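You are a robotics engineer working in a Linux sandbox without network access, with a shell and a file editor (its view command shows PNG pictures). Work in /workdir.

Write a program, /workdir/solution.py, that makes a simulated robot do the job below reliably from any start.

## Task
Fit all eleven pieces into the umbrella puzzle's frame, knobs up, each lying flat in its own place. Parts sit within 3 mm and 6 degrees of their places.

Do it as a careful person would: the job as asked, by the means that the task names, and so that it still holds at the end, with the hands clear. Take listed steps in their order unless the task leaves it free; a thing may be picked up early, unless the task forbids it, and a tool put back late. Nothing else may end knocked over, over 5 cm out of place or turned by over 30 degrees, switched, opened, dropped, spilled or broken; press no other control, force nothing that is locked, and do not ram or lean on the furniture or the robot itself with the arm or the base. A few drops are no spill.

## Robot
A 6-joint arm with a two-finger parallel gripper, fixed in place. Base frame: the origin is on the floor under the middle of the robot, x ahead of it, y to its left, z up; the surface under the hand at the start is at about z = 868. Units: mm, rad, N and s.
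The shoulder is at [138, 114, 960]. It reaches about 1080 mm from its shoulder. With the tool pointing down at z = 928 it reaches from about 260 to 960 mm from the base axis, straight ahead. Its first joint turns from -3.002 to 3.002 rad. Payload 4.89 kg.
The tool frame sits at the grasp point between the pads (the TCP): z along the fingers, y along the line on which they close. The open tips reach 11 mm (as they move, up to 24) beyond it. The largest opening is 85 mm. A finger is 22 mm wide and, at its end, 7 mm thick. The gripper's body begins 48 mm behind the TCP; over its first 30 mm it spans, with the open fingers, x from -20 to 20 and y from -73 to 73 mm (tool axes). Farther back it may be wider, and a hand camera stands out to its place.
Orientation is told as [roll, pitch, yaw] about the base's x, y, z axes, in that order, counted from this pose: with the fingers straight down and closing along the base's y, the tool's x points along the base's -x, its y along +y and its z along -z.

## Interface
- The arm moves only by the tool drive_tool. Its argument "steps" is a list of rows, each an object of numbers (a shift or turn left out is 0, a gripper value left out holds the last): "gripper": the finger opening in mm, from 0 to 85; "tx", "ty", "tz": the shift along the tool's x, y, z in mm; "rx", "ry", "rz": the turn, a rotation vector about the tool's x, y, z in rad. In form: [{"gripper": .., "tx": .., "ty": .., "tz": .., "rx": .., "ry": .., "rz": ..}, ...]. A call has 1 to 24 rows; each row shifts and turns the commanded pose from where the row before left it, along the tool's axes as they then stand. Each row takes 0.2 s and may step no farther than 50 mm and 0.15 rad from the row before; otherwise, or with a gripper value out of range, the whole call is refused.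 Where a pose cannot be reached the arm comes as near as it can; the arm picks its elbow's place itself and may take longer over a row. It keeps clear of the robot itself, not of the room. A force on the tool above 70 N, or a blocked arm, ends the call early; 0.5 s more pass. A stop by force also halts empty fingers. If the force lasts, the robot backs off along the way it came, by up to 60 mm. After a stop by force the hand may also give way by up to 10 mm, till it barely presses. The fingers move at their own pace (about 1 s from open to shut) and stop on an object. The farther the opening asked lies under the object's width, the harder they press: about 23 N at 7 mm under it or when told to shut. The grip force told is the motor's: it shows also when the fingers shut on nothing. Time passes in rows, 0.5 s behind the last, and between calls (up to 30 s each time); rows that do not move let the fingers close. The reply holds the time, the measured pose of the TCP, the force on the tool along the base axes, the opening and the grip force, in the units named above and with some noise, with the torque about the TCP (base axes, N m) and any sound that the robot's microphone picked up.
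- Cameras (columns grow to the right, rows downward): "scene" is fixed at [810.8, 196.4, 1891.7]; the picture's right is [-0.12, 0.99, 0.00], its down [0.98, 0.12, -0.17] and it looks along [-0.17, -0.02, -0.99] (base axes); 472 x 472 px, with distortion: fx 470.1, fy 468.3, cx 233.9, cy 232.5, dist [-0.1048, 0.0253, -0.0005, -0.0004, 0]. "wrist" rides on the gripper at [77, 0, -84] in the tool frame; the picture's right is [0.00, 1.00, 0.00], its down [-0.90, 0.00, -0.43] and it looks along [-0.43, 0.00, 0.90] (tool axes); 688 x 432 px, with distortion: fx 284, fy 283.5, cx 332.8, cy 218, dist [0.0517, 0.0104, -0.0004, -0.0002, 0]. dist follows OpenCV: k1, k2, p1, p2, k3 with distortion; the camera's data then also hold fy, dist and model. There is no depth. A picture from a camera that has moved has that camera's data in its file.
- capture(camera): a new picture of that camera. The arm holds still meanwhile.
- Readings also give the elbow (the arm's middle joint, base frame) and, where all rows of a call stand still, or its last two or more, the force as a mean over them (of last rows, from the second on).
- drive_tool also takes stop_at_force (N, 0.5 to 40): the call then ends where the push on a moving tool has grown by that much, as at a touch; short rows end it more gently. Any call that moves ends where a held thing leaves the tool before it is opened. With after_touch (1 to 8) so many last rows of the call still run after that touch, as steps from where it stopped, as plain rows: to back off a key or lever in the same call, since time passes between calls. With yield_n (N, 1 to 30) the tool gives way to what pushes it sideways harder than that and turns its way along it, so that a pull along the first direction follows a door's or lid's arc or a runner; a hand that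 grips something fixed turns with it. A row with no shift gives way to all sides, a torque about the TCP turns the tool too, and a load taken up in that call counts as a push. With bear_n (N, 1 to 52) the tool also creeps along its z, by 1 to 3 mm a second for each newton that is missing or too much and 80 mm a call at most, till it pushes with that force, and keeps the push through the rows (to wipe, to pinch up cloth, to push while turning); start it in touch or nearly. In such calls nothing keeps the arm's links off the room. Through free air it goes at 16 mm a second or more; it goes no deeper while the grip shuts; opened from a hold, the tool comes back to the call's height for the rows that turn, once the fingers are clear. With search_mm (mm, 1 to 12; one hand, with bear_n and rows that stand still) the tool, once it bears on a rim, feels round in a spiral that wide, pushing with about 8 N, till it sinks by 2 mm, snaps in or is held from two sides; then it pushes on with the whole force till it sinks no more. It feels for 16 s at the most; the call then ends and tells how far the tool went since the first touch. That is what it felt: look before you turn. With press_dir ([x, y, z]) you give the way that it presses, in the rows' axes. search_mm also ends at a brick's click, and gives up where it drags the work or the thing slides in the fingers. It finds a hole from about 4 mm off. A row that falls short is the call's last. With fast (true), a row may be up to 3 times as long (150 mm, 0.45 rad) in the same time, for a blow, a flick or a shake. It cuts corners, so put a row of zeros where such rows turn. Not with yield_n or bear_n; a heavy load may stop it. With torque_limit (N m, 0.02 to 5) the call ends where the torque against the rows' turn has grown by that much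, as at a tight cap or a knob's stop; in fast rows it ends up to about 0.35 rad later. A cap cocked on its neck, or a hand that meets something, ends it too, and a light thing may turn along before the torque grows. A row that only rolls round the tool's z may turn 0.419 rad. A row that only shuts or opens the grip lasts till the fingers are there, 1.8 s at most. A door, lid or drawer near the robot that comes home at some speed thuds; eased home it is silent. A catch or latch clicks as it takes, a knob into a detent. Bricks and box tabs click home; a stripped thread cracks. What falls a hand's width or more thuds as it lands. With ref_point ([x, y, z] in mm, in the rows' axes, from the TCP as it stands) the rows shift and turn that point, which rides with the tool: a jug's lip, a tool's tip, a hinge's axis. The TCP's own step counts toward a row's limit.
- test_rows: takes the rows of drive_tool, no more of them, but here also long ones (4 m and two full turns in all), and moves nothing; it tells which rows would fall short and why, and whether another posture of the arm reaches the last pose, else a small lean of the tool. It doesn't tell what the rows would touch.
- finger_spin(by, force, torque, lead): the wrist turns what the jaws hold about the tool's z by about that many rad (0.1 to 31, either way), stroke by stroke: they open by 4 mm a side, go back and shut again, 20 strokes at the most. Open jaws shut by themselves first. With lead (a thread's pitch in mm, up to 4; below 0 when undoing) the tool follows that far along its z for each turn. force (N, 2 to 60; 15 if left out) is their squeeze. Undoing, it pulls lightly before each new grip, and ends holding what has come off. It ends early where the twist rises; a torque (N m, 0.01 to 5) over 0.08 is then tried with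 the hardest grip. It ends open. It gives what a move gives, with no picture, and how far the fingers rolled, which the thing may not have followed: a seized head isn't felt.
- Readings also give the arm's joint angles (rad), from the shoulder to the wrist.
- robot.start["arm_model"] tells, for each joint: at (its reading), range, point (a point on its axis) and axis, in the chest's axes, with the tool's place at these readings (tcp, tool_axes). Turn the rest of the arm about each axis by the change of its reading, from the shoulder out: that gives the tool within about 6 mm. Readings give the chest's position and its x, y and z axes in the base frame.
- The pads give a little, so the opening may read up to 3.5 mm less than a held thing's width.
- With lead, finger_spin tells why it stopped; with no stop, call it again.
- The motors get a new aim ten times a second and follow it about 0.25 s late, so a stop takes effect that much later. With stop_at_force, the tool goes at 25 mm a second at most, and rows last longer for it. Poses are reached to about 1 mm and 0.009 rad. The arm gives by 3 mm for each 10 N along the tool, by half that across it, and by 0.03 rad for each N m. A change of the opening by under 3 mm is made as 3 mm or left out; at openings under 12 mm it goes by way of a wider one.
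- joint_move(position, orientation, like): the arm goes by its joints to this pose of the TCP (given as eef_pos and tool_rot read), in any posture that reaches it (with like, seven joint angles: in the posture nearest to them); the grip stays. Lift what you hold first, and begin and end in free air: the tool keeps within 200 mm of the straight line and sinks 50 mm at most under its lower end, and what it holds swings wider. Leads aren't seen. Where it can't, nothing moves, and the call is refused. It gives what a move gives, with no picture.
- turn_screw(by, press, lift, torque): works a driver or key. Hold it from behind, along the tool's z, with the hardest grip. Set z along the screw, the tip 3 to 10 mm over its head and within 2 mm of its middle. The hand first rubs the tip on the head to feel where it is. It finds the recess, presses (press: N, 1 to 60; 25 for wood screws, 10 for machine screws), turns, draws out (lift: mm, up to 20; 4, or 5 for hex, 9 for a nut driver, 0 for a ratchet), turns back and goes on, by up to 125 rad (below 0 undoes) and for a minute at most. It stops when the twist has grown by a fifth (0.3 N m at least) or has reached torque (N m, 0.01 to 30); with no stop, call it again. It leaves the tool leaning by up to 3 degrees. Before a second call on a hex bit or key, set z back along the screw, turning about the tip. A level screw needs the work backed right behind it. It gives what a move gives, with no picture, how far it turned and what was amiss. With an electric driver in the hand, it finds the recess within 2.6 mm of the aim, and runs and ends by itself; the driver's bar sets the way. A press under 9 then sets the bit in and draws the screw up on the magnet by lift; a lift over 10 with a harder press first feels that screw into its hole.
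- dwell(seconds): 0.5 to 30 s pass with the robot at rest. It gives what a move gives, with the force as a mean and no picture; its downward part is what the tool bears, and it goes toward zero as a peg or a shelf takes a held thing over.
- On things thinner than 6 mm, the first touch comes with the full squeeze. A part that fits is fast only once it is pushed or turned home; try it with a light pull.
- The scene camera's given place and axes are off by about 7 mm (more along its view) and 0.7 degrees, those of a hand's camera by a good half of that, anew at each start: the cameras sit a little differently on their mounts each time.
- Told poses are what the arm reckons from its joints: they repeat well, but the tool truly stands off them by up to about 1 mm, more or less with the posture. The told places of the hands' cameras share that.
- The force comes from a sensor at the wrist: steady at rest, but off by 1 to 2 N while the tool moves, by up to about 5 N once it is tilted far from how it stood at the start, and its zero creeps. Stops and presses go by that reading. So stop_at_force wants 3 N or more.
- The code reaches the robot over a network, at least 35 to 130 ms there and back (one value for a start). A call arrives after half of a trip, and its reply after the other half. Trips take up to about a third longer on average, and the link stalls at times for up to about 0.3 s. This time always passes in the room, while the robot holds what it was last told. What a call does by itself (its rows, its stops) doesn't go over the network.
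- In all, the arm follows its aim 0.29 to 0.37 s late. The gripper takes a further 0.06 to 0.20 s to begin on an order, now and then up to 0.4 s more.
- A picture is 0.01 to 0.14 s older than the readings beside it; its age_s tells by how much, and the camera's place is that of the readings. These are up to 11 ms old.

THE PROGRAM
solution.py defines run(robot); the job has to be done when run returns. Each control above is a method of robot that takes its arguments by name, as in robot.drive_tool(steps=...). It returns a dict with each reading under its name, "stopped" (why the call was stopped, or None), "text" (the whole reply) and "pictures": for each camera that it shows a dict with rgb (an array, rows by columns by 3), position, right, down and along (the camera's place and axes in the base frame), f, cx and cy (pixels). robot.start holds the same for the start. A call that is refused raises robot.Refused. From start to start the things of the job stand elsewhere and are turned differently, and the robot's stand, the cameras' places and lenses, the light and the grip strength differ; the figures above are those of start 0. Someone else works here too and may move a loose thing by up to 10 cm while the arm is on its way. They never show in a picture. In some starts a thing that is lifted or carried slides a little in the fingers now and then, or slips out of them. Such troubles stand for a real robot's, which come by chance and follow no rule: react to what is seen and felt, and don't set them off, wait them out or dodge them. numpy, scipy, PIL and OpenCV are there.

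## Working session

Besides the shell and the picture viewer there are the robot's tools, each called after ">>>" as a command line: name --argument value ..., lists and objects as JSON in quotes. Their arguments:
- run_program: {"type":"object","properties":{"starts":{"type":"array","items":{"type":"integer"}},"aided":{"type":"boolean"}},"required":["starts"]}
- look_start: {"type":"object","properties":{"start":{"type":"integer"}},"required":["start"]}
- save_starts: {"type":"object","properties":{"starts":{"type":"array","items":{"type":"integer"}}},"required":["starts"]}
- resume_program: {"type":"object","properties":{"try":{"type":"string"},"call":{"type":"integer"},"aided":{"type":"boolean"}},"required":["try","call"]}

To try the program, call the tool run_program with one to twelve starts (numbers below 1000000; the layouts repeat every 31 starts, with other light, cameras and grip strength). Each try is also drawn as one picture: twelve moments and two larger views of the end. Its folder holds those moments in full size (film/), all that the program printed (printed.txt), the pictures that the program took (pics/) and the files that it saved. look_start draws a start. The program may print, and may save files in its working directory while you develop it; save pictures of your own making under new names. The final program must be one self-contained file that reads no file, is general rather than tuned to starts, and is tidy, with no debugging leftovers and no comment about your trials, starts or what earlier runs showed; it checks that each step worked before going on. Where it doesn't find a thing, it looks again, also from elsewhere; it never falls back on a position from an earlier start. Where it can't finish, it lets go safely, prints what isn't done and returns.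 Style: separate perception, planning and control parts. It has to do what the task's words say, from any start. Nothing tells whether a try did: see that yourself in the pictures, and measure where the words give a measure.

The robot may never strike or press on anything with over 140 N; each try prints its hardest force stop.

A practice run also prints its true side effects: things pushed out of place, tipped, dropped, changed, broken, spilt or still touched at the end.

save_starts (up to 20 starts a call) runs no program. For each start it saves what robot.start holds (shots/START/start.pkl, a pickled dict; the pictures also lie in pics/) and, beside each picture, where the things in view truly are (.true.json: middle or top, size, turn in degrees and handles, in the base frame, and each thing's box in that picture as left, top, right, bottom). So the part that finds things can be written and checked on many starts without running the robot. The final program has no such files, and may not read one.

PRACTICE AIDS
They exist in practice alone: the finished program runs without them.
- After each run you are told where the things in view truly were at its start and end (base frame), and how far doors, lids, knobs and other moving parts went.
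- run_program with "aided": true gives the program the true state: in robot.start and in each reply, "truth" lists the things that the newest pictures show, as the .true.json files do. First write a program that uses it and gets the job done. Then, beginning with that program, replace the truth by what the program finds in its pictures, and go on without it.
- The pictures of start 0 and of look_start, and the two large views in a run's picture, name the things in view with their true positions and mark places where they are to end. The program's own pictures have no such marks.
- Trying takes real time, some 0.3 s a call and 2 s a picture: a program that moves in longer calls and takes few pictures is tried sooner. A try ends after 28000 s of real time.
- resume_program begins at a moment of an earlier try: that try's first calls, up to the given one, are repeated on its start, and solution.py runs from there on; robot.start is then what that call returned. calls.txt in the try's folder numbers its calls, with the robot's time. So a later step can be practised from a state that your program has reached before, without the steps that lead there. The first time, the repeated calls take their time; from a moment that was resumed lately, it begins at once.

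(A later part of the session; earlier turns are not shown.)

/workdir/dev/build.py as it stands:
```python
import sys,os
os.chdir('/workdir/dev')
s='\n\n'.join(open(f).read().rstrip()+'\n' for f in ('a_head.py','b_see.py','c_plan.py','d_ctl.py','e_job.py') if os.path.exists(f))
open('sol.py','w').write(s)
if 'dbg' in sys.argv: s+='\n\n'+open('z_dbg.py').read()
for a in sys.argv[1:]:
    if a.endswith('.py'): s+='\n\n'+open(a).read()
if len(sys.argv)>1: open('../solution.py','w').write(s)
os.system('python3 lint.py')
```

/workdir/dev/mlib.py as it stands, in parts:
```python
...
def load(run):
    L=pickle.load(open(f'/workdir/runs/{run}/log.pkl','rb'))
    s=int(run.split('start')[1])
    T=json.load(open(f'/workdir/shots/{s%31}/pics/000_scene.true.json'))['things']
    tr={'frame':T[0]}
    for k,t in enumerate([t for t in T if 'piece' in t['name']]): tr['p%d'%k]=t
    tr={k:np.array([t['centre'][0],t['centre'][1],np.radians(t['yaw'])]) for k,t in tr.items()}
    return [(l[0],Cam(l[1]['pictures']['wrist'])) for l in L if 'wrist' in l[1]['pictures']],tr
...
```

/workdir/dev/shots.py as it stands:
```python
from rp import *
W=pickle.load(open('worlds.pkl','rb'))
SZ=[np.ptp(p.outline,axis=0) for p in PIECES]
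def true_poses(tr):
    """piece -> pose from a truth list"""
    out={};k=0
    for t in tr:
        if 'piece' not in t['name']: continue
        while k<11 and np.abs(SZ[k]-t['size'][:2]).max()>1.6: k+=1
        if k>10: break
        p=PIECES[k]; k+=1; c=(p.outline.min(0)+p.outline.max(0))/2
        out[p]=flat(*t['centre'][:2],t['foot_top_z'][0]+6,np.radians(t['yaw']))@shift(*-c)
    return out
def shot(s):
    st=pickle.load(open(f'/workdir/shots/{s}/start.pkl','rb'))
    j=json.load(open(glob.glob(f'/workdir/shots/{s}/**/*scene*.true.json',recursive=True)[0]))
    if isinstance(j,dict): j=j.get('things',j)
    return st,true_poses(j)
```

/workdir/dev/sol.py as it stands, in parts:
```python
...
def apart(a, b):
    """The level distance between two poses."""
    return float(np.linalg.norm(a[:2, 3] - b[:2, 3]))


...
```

View /workdir/runs/028_start2006/film.png

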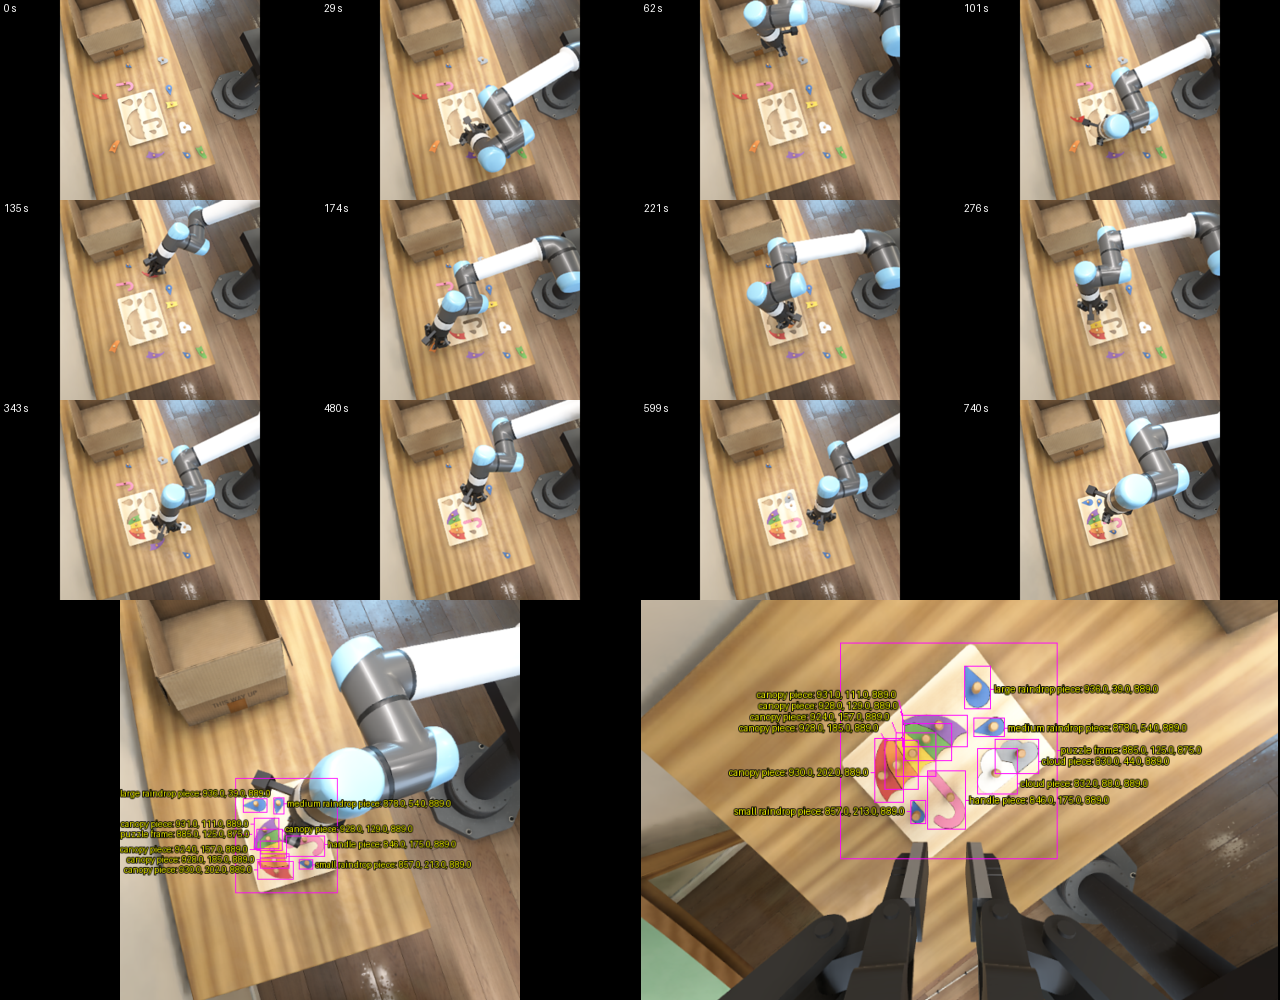

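```bash
cd /workdir/dev && cat > q8.py <<'E'
from shots import *
for d in sorted(glob.glob('/workdir/runs/02[5-8]*')+glob.glob('/workdir/runs/01[78]*')):
    st,log=pickle.load(open(d+'/log.pkl','rb'))
    last=true_poses(st['truth']); touched=set(); tilts={}
    for i,(n,k,r,s) in enumerate(log):
        if n!='capture' or not r.get('truth'): continue
        for t in r['truth']:
            if t.get('tilt',0)>20: tilts[t['name']]=t['tilt']
        tp=true_poses(r['truth'])
        for p,P in tp.items():
            if p in last and p not in touched and apart(last[p],P)>6 and abs(P[2,3]-last[p][2,3])<1.5: print(d.split('/')[-1],i,p.name,round(apart(last[p],P)))
            last[p]=P
            if apart(s['tool'],P)<25 and s['tool'][2,3]<965: touched.add(p)
    if tilts: print(d.split('/')[-1],'tilts',tilts)
E
python3 q8.py | head -40
```

```text
017_start739 tilts {'canopy piece': 34}
027_start2029 73 orange panel 347
027_start2029 77 orange panel 347
```

```bash
cd /workdir/dev && python3 build.py final && cmp sol.py ../solution.py && grep -n -i -E "truth|debug|pickle|open\(|trial|earlier|start [0-9]|print\(" ../solution.py
```

```text
lint done 1782
1505:                    if sum(apart(guess, earlier) < 40 for earlier in examined) < 2:
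1740:            print(f"{piece.name}: {setback}")
1770:                print(f"{piece.name}: it is not to be seen")
1779:        print(f"Stopped: {setback}.")
1781:    print(f"Not in the frame: {', '.join(left)}." if left else "All eleven pieces lie in place.")
```

>>> run_program --starts '[31000,41045,51090,61135,71180,81225,91270,101315,111360,121405,131450,141495]'

```text
start 31000: the program ran to its end; ended at 530 s after 298 calls; force stops 0; side effects: none; picture: runs/029_start31000/film.png
truly, at the start (base frame, mm): puzzle frame middle [786.0, 214.0, 875.0], turned -88.0 degrees; canopy piece middle [792.0, 5.0, 880.0], turned 123.0 degrees; canopy piece middle [890.0, 434.0, 880.0], turned 176.0 degrees; canopy piece middle [623.0, 137.0, 880.0], turned -72.0 degrees; canopy piece middle [595.0, 438.0, 880.0], turned 79.0 degrees; canopy piece middle [745.0, 387.0, 880.0], turned -99.0 degrees; handle piece middle [944.0, 92.0, 880.0], turned -24.0 degrees; cloud piece middle [621.0, 349.0, 880.0], turned 62.0 degrees; cloud piece middle [584.0, -106.0, 880.0], turned -124.0 degrees; large raindrop piece middle [700.0, 9.0, 880.0], turned 51.0 degrees; medium raindrop piece middle [704.0, 463.0, 880.0], turned -59.0 degrees; small raindrop piece middle [871.0, -44.0, 880.0], turned -180.0 degrees
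truly, at the end (base frame, mm): puzzle frame middle [786.0, 214.0, 875.0], turned -88.0 degrees; canopy piece middle [829.0, 292.0, 889.0], turned -88.0 degrees; canopy piece middle [826.0, 275.0, 889.0], turned -88.0 degrees; canopy piece middle [824.0, 247.0, 889.0], turned -88.0 degrees; canopy piece middle [829.0, 218.0, 889.0], turned -88.0 degrees; canopy piece middle [832.0, 201.0, 889.0], turned -88.0 degrees; handle piece middle [746.0, 262.0, 889.0], turned -88.0 degrees; cloud piece middle [735.0, 175.0, 889.0], turned -88.0 degrees; cloud piece middle [734.0, 131.0, 889.0], turned -88.0 degrees; large raindrop piece middle [839.0, 129.0, 889.0], turned -88.0 degrees; medium raindrop piece middle [781.0, 142.0, 889.0], turned -89.0 degrees; small raindrop piece middle [755.0, 301.0, 889.0], turned -88.0 degrees
red panel: it has slipped out of the fingers
handle: it has shifted in the fingers
All eleven pieces lie in place.

start 41045: the program ran to its end; ended at 489 s after 277 calls; force stops 0; side effects: none; picture: runs/029_start41045/film.png
truly, at the start (base frame, mm): puzzle frame middle [869.0, 159.0, 875.0], turned -86.0 degrees; canopy piece middle [1055.0, 181.0, 880.0], turned -101.0 degrees; canopy piece middle [911.0, 413.0, 880.0], turned -14.0 degrees; canopy piece middle [806.0, -112.0, 880.0], turned -31.0 degrees; canopy piece middle [722.0, 377.0, 880.0], turned -77.0 degrees; canopy piece middle [817.0, 407.0, 880.0], turned -64.0 degrees; handle piece middle [916.0, -84.0, 880.0], turned -59.0 degrees; cloud piece middle [685.0, 228.0, 880.0], turned -114.0 degrees; cloud piece middle [703.0, -3.0, 880.0], turned -84.0 degrees; large raindrop piece middle [678.0, -174.0, 880.0], turned 177.0 degrees; medium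 raindrop piece middle [679.0, 441.0, 880.0], turned -8.0 degrees; small raindrop piece middle [652.0, 65.0, 880.0], turned 30.0 degrees
truly, at the end (base frame, mm): puzzle frame middle [869.0, 159.0, 875.0], turned -86.0 degrees; canopy piece middle [908.0, 240.0, 889.0], turned -86.0 degrees; canopy piece middle [906.0, 222.0, 889.0], turned -86.0 degrees; canopy piece middle [905.0, 194.0, 889.0], turned -86.0 degrees; canopy piece middle [911.0, 166.0, 889.0], turned -86.0 degrees; canopy piece middle [915.0, 149.0, 889.0], turned -85.0 degrees; handle piece middle [826.0, 206.0, 889.0], turned -86.0 degrees; cloud piece middle [819.0, 119.0, 889.0], turned -86.0 degrees; cloud piece middle [820.0, 74.0, 889.0], turned -86.0 degrees; large raindrop piece middle [925.0, 77.0, 889.0], turned -85.0 degrees; medium raindrop piece middle [867.0, 88.0, 889.0], turned -86.0 degrees; small raindrop piece middle [834.0, 245.0, 889.0], turned -85.0 degrees
truly, parts that move: first bench drawer slides from 0 (shut) to 360 (open) mm: 0 at the start, 0 to 0 on the way, 0 at the end; second bench drawer slides from 0 (shut) to 360 (open) mm: 0 at the start, 0 to 0 on the way, 0 at the end
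All eleven pieces lie in place.

start 51090: the program ran to its end; ended at 508 s after 287 calls; force stops 0; side effects: none; picture: runs/029_start51090/film.png
truly, at the start (base frame, mm): puzzle frame middle [835.0, 75.0, 875.0], turned -90.0 degrees; canopy piece middle [769.0, -143.0, 880.0], turned -51.0 degrees; canopy piece middle [841.0, 264.0, 880.0], turned -56.0 degrees; canopy piece middle [645.0, -243.0, 880.0], turned -25.0 degrees; canopy piece middle [653.0, 250.0, 880.0], turned -7.0 degrees; canopy piece middle [749.0, 299.0, 880.0], turned 6.0 degrees; handle piece middle [883.0, -204.0, 880.0], turned -87.0 degrees; cloud piece middle [649.0, 71.0, 880.0], turned -89.0 degrees; cloud piece middle [1007.0, -113.0, 880.0], turned -145.0 degrees; large raindrop piece middle [632.0, 180.0, 880.0], turned -92.0 degrees; medium raindrop piece middle [979.0, 149.0, 880.0], turned -37.0 degrees; small raindrop piece middle [714.0, -226.0, 880.0], turned 107.0 degrees
truly, at the end (base frame, mm): puzzle frame middle [835.0, 75.0, 875.0], turned -90.0 degrees; canopy piece middle [880.0, 152.0, 889.0], turned -90.0 degrees; canopy piece middle [878.0, 135.0, 889.0], turned -90.0 degrees; canopy piece middle [873.0, 107.0, 889.0], turned -90.0 degrees; canopy piece middle [878.0, 78.0, 889.0], turned -90.0 degrees; canopy piece middle [880.0, 61.0, 889.0], turned -90.0 degrees; handle piece middle [796.0, 125.0, 889.0], turned -90.0 degrees; cloud piece middle [783.0, 38.0, 889.0], turned -90.0 degrees; cloud piece middle [780.0, -6.0, 889.0], turned -90.0 degrees; large raindrop piece middle [885.0, -12.0, 889.0], turned -89.0 degrees; medium raindrop piece middle [828.0, 4.0, 889.0], turned -90.0 degrees; small raindrop piece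 middle [807.0, 162.0, 889.0], turned -89.0 degrees
All eleven pieces lie in place.

start 61135: the program ran to its end; ended at 490 s after 285 calls; force stops 0; side effects: none; picture: runs/029_start61135/film.png
truly, at the start (base frame, mm): puzzle frame middle [820.0, 100.0, 875.0], turned 0.0 degrees; canopy piece middle [698.0, -83.0, 880.0], turned 99.0 degrees; canopy piece middle [975.0, 295.0, 880.0], turned -160.0 degrees; canopy piece middle [599.0, 27.0, 880.0], turned 108.0 degrees; canopy piece middle [618.0, 250.0, 880.0], turned 4.0 degrees; canopy piece middle [747.0, 277.0, 880.0], turned -149.0 degrees; handle piece middle [922.0, -79.0, 880.0], turned 21.0 degrees; cloud piece middle [641.0, 118.0, 880.0], turned -175.0 degrees; cloud piece middle [570.0, -103.0, 880.0], turned -81.0 degrees; large raindrop piece middle [720.0, -177.0, 880.0], turned -81.0 degrees; medium raindrop piece middle [643.0, 339.0, 880.0], turned 69.0 degrees; small raindrop piece middle [604.0, -216.0, 880.0], turned 121.0 degrees
truly, at the end (base frame, mm): puzzle frame middle [820.0, 100.0, 875.0], turned 0.0 degrees; canopy piece middle [743.0, 146.0, 889.0], turned -1.0 degrees; canopy piece middle [761.0, 142.0, 889.0], turned 0.0 degrees; canopy piece middle [789.0, 139.0, 889.0], turned -1.0 degrees; canopy piece middle [817.0, 142.0, 889.0], turned -1.0 degrees; canopy piece middle [834.0, 145.0, 889.0], turned -1.0 degrees; handle piece middle [770.0, 62.0, 889.0], turned -1.0 degrees; cloud piece middle [857.0, 47.0, 889.0], turned -1.0 degrees; cloud piece middle [901.0, 45.0, 889.0], turned -1.0 degrees; large raindrop piece middle [907.0, 150.0, 889.0], turned -1.0 degrees; medium raindrop piece middle [892.0, 92.0, 889.0], turned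 0.0 degrees; small raindrop piece middle [733.0, 72.0, 889.0], turned -1.0 degrees
truly, parts that move: first bench drawer slides from 0 (shut) to 360 (open) mm: 0 at the start, 0 to 0 on the way, 0 at the end
All eleven pieces lie in place.

start 71180: the program ran to its end; ended at 526 s after 293 calls; force stops 0; side effects: none; picture: runs/029_start71180/film.png
truly, at the start (base frame, mm): puzzle frame middle [468.0, -594.0, 875.0], turned -180.0 degrees; canopy piece middle [122.0, -383.0, 880.0], turned -17.0 degrees; canopy piece middle [648.0, -580.0, 880.0], turned 179.0 degrees; canopy piece middle [267.0, -654.0, 880.0], turned -126.0 degrees; canopy piece middle [735.0, -424.0, 880.0], turned -154.0 degrees; canopy piece middle [645.0, -469.0, 880.0], turned -13.0 degrees; handle piece middle [208.0, -801.0, 880.0], turned 13.0 degrees; cloud piece middle [384.0, -438.0, 880.0], turned 167.0 degrees; cloud piece middle [245.0, -492.0, 880.0], turned 152.0 degrees; large raindrop piece middle [293.0, -416.0, 880.0], turned -109.0 degrees; medium raindrop piece middle [597.0, -350.0, 880.0], turned 18.0 degrees; small raindrop piece middle [421.0, -756.0, 880.0], turned 174.0 degrees; open cardboard box middle [-72.0, -617.0, 988.0], turned -177.0 degrees
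truly, at the end (base frame, mm): puzzle frame middle [468.0, -594.0, 875.0], turned -180.0 degrees; canopy piece middle [546.0, -639.0, 889.0], turned -179.0 degrees; canopy piece middle [528.0, -636.0, 889.0], turned -180.0 degrees; canopy piece middle [500.0, -633.0, 889.0], turned -180.0 degrees; canopy piece middle [472.0, -636.0, 889.0], turned -179.0 degrees; canopy piece middle [454.0, -639.0, 889.0], turned 180.0 degrees; handle piece middle [517.0, -555.0, 889.0], turned -180.0 degrees; cloud piece middle [431.0, -541.0, 889.0], turned 180.0 degrees; cloud piece middle [387.0, -539.0, 889.0], turned 180.0 degrees; large raindrop piece middle [382.0, -644.0, 889.0], turned -179.0 degrees; medium raindrop piece middle [396.0, -586.0, 889.0], turned -180.0 degrees; small raindrop piece middle [555.0, -565.0, 889.0], turned -180.0 degrees
All eleven pieces lie in place.

start 81225: the program ran to its end; ended at 491 s after 299 calls; force stops 0; side effects: none; picture: runs/029_start81225/film.png
truly, at the start (base frame, mm): puzzle frame middle [748.0, 29.0, 875.0], turned -2.0 degrees; canopy piece middle [660.0, -186.0, 880.0], turned 161.0 degrees; canopy piece middle [539.0, 79.0, 880.0], turned 152.0 degrees; canopy piece middle [640.0, 196.0, 880.0], turned -176.0 degrees; canopy piece middle [515.0, 221.0, 880.0], turned -152.0 degrees; canopy piece middle [833.0, 206.0, 880.0], turned -108.0 degrees; handle piece middle [837.0, -207.0, 880.0], turned 60.0 degrees; cloud piece middle [537.0, -30.0, 880.0], turned -36.0 degrees; cloud piece middle [541.0, -132.0, 880.0], turned 61.0 degrees; large raindrop piece middle [629.0, -307.0, 880.0], turned 123.0 degrees; medium raindrop piece middle [746.0, 204.0, 880.0], turned -4.0 degrees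; small raindrop piece middle [744.0, -227.0, 880.0], turned -105.0 degrees
truly, at the end (base frame, mm): puzzle frame middle [748.0, 29.0, 875.0], turned -2.0 degrees; canopy piece middle [672.0, 77.0, 889.0], turned -2.0 degrees; canopy piece middle [689.0, 74.0, 889.0], turned -2.0 degrees; canopy piece middle [717.0, 69.0, 889.0], turned -2.0 degrees; canopy piece middle [745.0, 72.0, 889.0], turned -2.0 degrees; canopy piece middle [763.0, 74.0, 889.0], turned -2.0 degrees; handle piece middle [697.0, -7.0, 889.0], turned -3.0 degrees; cloud piece middle [783.0, -24.0, 889.0], turned -2.0 degrees; cloud piece middle [827.0, -28.0, 889.0], turned -2.0 degrees; large raindrop piece middle [836.0, 76.0, 889.0], turned -2.0 degrees; medium raindrop piece middle [819.0, 20.0, 889.0], turned -2.0 degrees; small raindrop piece middle [659.0, 4.0, 889.0], turned -2.0 degrees
All eleven pieces lie in place.

start 91270: the program ran to its end; ended at 499 s after 303 calls; force stops 0; side effects: none; picture: runs/029_start91270/film.png
truly, at the start (base frame, mm): puzzle frame middle [719.0, 79.0, 875.0], turned -90.0 degrees; canopy piece middle [678.0, -114.0, 880.0], turned -62.0 degrees; canopy piece middle [902.0, 169.0, 880.0], turned -3.0 degrees; canopy piece middle [777.0, -142.0, 880.0], turned 54.0 degrees; canopy piece middle [511.0, 29.0, 880.0], turned 159.0 degrees; canopy piece middle [713.0, 274.0, 880.0], turned -90.0 degrees; handle piece middle [936.0, -3.0, 880.0], turned -127.0 degrees; cloud piece middle [534.0, 122.0, 880.0], turned 134.0 degrees; cloud piece middle [678.0, -212.0, 880.0], turned -155.0 degrees; large raindrop piece middle [568.0, -162.0, 880.0], turned -152.0 degrees; medium raindrop piece middle [516.0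, 214.0, 880.0], turned 66.0 degrees; small raindrop piece middle [604.0, -89.0, 880.0], turned -166.0 degrees
truly, at the end (base frame, mm): puzzle frame middle [719.0, 79.0, 875.0], turned -90.0 degrees; canopy piece middle [765.0, 156.0, 889.0], turned -90.0 degrees; canopy piece middle [762.0, 139.0, 889.0], turned -90.0 degrees; canopy piece middle [758.0, 111.0, 889.0], turned -90.0 degrees; canopy piece middle [761.0, 83.0, 889.0], turned -90.0 degrees; canopy piece middle [765.0, 65.0, 889.0], turned -90.0 degrees; handle piece middle [680.0, 129.0, 889.0], turned -90.0 degrees; cloud piece middle [666.0, 42.0, 889.0], turned -90.0 degrees; cloud piece middle [664.0, -2.0, 889.0], turned -91.0 degrees; large raindrop piece middle [769.0, -7.0, 889.0], turned -90.0 degrees; medium raindrop piece middle [712.0, 8.0, 889.0], turned -90.0 degrees; small raindrop piece middle [690.0, 166.0, 889.0], turned -90.0 degrees
truly, parts that move: first bench drawer slides from 0 (shut) to 360 (open) mm: 0 at the start, 0 to 0 on the way, 0 at the end
orange panel: it has shifted in the fingers
All eleven pieces lie in place.

start 101315: the program ran to its end; ended at 656 s after 335 calls; force stops 0; side effects: none; picture: runs/029_start101315/film.png
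truly, at the start (base frame, mm): puzzle frame middle [885.0, 175.0, 875.0], turned -90.0 degrees; canopy piece middle [701.0, -78.0, 880.0], turned -52.0 degrees; canopy piece middle [1081.0, 199.0, 880.0], turned -32.0 degrees; canopy piece middle [726.0, 170.0, 880.0], turned -122.0 degrees; canopy piece middle [671.0, 75.0, 880.0], turned 163.0 degrees; canopy piece middle [740.0, 391.0, 880.0], turned 91.0 degrees; handle piece middle [907.0, -49.0, 880.0], turned -41.0 degrees; cloud piece middle [712.0, 267.0, 880.0], turned 8.0 degrees; cloud piece middle [799.0, -83.0, 880.0], turned 95.0 degrees; large raindrop piece middle [634.0, 168.0, 880.0], turned -49.0 degrees; medium raindrop piece middle [1037.0, 299.0, 880.0], turned -50.0 degrees; small raindrop piece middle [1003.0, 7.0, 880.0], turned 17.0 degrees
truly, at the end (base frame, mm): puzzle frame middle [885.0, 175.0, 875.0], turned -90.0 degrees; canopy piece middle [930.0, 253.0, 889.0], turned -90.0 degrees; canopy piece middle [928.0, 235.0, 889.0], turned -89.0 degrees; canopy piece middle [924.0, 207.0, 889.0], turned -90.0 degrees; canopy piece middle [927.0, 178.0, 889.0], turned -90.0 degrees; canopy piece middle [930.0, 161.0, 889.0], turned -90.0 degrees; handle piece middle [846.0, 224.0, 889.0], turned -90.0 degrees; cloud piece middle [832.0, 138.0, 889.0], turned -90.0 degrees; cloud piece middle [830.0, 94.0, 889.0], turned -90.0 degrees; large raindrop piece middle [936.0, 89.0, 889.0], turned -90.0 degrees; medium raindrop piece middle [877.0, 103.0, 889.0], turned -91.0 degrees; small raindrop piece middle [857.0, 263.0, 889.0], turned -91.0 degrees
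truly, parts that move: first bench drawer slides from 0 (shut) to 360 (open) mm: 0 at the start, 0 to 0 on the way, 0 at the end
small raindrop: it has shifted in the fingers
All eleven pieces lie in place.

start 111360: the program ran to its end; ended at 520 s after 304 calls; force stops 0; side effects: none; picture: runs/029_start111360/film.png
truly, at the start (base frame, mm): puzzle frame middle [785.0, 125.0, 875.0], turned -90.0 degrees; canopy piece middle [676.0, -41.0, 880.0], turned -91.0 degrees; canopy piece middle [804.0, 329.0, 880.0], turned -76.0 degrees; canopy piece middle [669.0, 308.0, 880.0], turned -34.0 degrees; canopy piece middle [583.0, 333.0, 880.0], turned -152.0 degrees; canopy piece middle [951.0, 346.0, 880.0], turned -125.0 degrees; handle piece middle [1000.0, 40.0, 880.0], turned -158.0 degrees; cloud piece middle [629.0, 171.0, 880.0], turned 75.0 degrees; cloud piece middle [586.0, -26.0, 880.0], turned 74.0 degrees; large raindrop piece middle [801.0, -118.0, 880.0], turned 16.0 degrees; medium raindrop piece middle [712.0, 389.0, 880.0], turned -83.0 degrees; small raindrop piece middle [613.0, -170.0, 880.0], turned 156.0 degrees
truly, at the end (base frame, mm): puzzle frame middle [785.0, 125.0, 875.0], turned -90.0 degrees; canopy piece middle [831.0, 203.0, 889.0], turned -91.0 degrees; canopy piece middle [827.0, 185.0, 889.0], turned -90.0 degrees; canopy piece middle [823.0, 157.0, 889.0], turned -90.0 degrees; canopy piece middle [828.0, 129.0, 889.0], turned -90.0 degrees; canopy piece middle [831.0, 111.0, 889.0], turned -90.0 degrees; handle piece middle [746.0, 174.0, 889.0], turned -90.0 degrees; cloud piece middle [733.0, 89.0, 889.0], turned -90.0 degrees; cloud piece middle [730.0, 44.0, 889.0], turned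 -90.0 degrees; large raindrop piece middle [836.0, 40.0, 889.0], turned -90.0 degrees; medium raindrop piece middle [778.0, 54.0, 889.0], turned -90.0 degrees; small raindrop piece middle [757.0, 213.0, 889.0], turned -90.0 degrees
white cloud: it has shifted in the fingers
All eleven pieces lie in place.

start 121405: the program ran to its end; ended at 572 s after 316 calls; force stops 0; side effects: none; picture: runs/029_start121405/film.png
truly, at the start (base frame, mm): puzzle frame middle [777.0, 88.0, 875.0], turned 9.0 degrees; canopy piece middle [716.0, -110.0, 880.0], turned -52.0 degrees; canopy piece middle [847.0, 245.0, 880.0], turned -74.0 degrees; canopy piece middle [603.0, 59.0, 880.0], turned 15.0 degrees; canopy piece middle [522.0, -5.0, 880.0], turned 88.0 degrees; canopy piece middle [561.0, 249.0, 880.0], turned 127.0 degrees; handle piece middle [830.0, -116.0, 880.0], turned 116.0 degrees; cloud piece middle [511.0, 62.0, 880.0], turned -84.0 degrees; cloud piece middle [585.0, -96.0, 880.0], turned 97.0 degrees; large raindrop piece middle [526.0, -188.0, 880.0], turned -127.0 degrees; medium raindrop piece middle [778.0, 337.0, 880.0], turned -93.0 degrees; small raindrop piece middle [724.0, -226.0, 880.0], turned -127.0 degrees; open cardboard box middle [767.0, -472.0, 988.0], turned -87.0 degrees
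truly, at the end (base frame, mm): puzzle frame middle [777.0, 88.0, 875.0], turned 9.0 degrees; canopy piece middle [693.0, 121.0, 889.0], turned 9.0 degrees; canopy piece middle [711.0, 121.0, 889.0], turned 9.0 degrees; canopy piece middle [740.0, 121.0, 889.0], turned 9.0 degrees; canopy piece middle [767.0, 130.0, 889.0], turned 8.0 degrees; canopy piece middle [784.0, 135.0, 889.0], turned 8.0 degrees; handle piece middle [734.0, 42.0, 889.0], turned 9.0 degrees; cloud piece middle [821.0, 42.0, 889.0], turned 9.0 degrees; cloud piece middle [866.0, 47.0, 889.0], turned 9.0 degrees; large raindrop piece middle [854.0, 152.0, 889.0], turned 9.0 degrees; medium raindrop piece middle [849.0, 92.0, 889.0], turned 10.0 degrees; small raindrop piece middle [695.0, 47.0, 889.0], turned 9.0 degrees
truly, parts that move: first bench drawer slides from 0 (shut) to 360 (open) mm: 0 at the start, 0 to 0 on the way, 0 at the end
green panel: it has shifted in the fingers
handle: it has shifted in the fingers
All eleven pieces lie in place.

start 131450: the program ran to its end; ended at 456 s after 266 calls; force stops 0; side effects: none; picture: runs/029_start131450/film.png
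truly, at the start (base frame, mm): puzzle frame middle [797.0, 28.0, 875.0], turned -88.0 degrees; canopy piece middle [678.0, -222.0, 880.0], turned -69.0 degrees; canopy piece middle [1005.0, 242.0, 880.0], turned -89.0 degrees; canopy piece middle [649.0, 56.0, 880.0], turned 172.0 degrees; canopy piece middle [600.0, 260.0, 880.0], turned -106.0 degrees; canopy piece middle [713.0, 205.0, 880.0], turned 86.0 degrees; handle piece middle [895.0, -158.0, 880.0], turned -60.0 degrees; cloud piece middle [577.0, 170.0, 880.0], turned -151.0 degrees; cloud piece middle [573.0, -1.0, 880.0], turned 115.0 degrees; large raindrop piece middle [795.0, -200.0, 880.0], turned 96.0 degrees; medium raindrop piece middle [733.0, 270.0, 880.0], turned 172.0 degrees; small raindrop piece middle [894.0, -243.0, 880.0], turned -128.0 degrees
truly, at the end (base frame, mm): puzzle frame middle [797.0, 28.0, 875.0], turned -88.0 degrees; canopy piece middle [841.0, 108.0, 889.0], turned -88.0 degrees; canopy piece middle [838.0, 90.0, 889.0], turned -88.0 degrees; canopy piece middle [835.0, 62.0, 889.0], turned -89.0 degrees; canopy piece middle [839.0, 33.0, 889.0], turned -88.0 degrees; canopy piece middle [843.0, 16.0, 889.0], turned -88.0 degrees; handle piece middle [757.0, 77.0, 889.0], turned -88.0 degrees; cloud piece middle [746.0, -9.0, 889.0], turned -89.0 degrees; cloud piece middle [745.0, -54.0, 889.0], turned -88.0 degrees; large raindrop piece middle [850.0, -56.0, 889.0], turned -89.0 degrees; medium raindrop piece middle [792.0, -43.0, 889.0], turned -89.0 degrees; small raindrop piece middle [767.0, 115.0, 889.0], turned -88.0 degrees
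truly, parts that move: first bench drawer slides from 0 (shut) to 360 (open) mm: 0 at the start, 0 to 0 on the way, 0 at the end
All eleven pieces lie in place.

start 141495: the program ran to its end; ended at 518 s after 308 calls; force stops 0; side effects: none; picture: runs/029_start141495/film.png
truly, at the start (base frame, mm): puzzle frame middle [872.0, 94.0, 875.0], turned -85.0 degrees; canopy piece middle [684.0, -264.0, 880.0], turned -107.0 degrees; canopy piece middle [774.0, 302.0, 880.0], turned -14.0 degrees; canopy piece middle [707.0, -23.0, 880.0], turned 159.0 degrees; canopy piece middle [686.0, 304.0, 880.0], turned 18.0 degrees; canopy piece middle [1049.0, 149.0, 880.0], turned -104.0 degrees; handle piece middle [851.0, -121.0, 880.0], turned -10.0 degrees; cloud piece middle [708.0, 183.0, 880.0], turned -162.0 degrees; cloud piece middle [965.0, -148.0, 880.0], turned 120.0 degrees; large raindrop piece middle [724.0, -99.0, 880.0], turned 110.0 degrees; medium raindrop piece middle [1003.0, 263.0, 880.0], turned 39.0 degrees; small raindrop piece middle [644.0, -99.0, 880.0], turned 159.0 degrees
truly, at the end (base frame, mm): puzzle frame middle [872.0, 94.0, 875.0], turned -85.0 degrees; canopy piece middle [910.0, 175.0, 889.0], turned -85.0 degrees; canopy piece middle [909.0, 157.0, 889.0], turned -84.0 degrees; canopy piece middle [908.0, 129.0, 889.0], turned -85.0 degrees; canopy piece middle [914.0, 101.0, 889.0], turned -85.0 degrees; canopy piece middle [919.0, 84.0, 889.0], turned -85.0 degrees; handle piece middle [828.0, 140.0, 889.0], turned -85.0 degrees; cloud piece middle [823.0, 53.0, 889.0], turned -85.0 degrees; cloud piece middle [825.0, 8.0, 889.0], turned -85.0 degrees; large raindrop piece middle [931.0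, 13.0, 889.0], turned -85.0 degrees; medium raindrop piece middle [872.0, 22.0, 889.0], turned -85.0 degrees; small raindrop piece middle [837.0, 179.0, 889.0], turned -84.0 degrees
truly, parts that move: first bench drawer slides from 0 (shut) to 360 (open) mm: 0 at the start, 0 to 0 on the way, 0 at the end
All eleven pieces lie in place.
```

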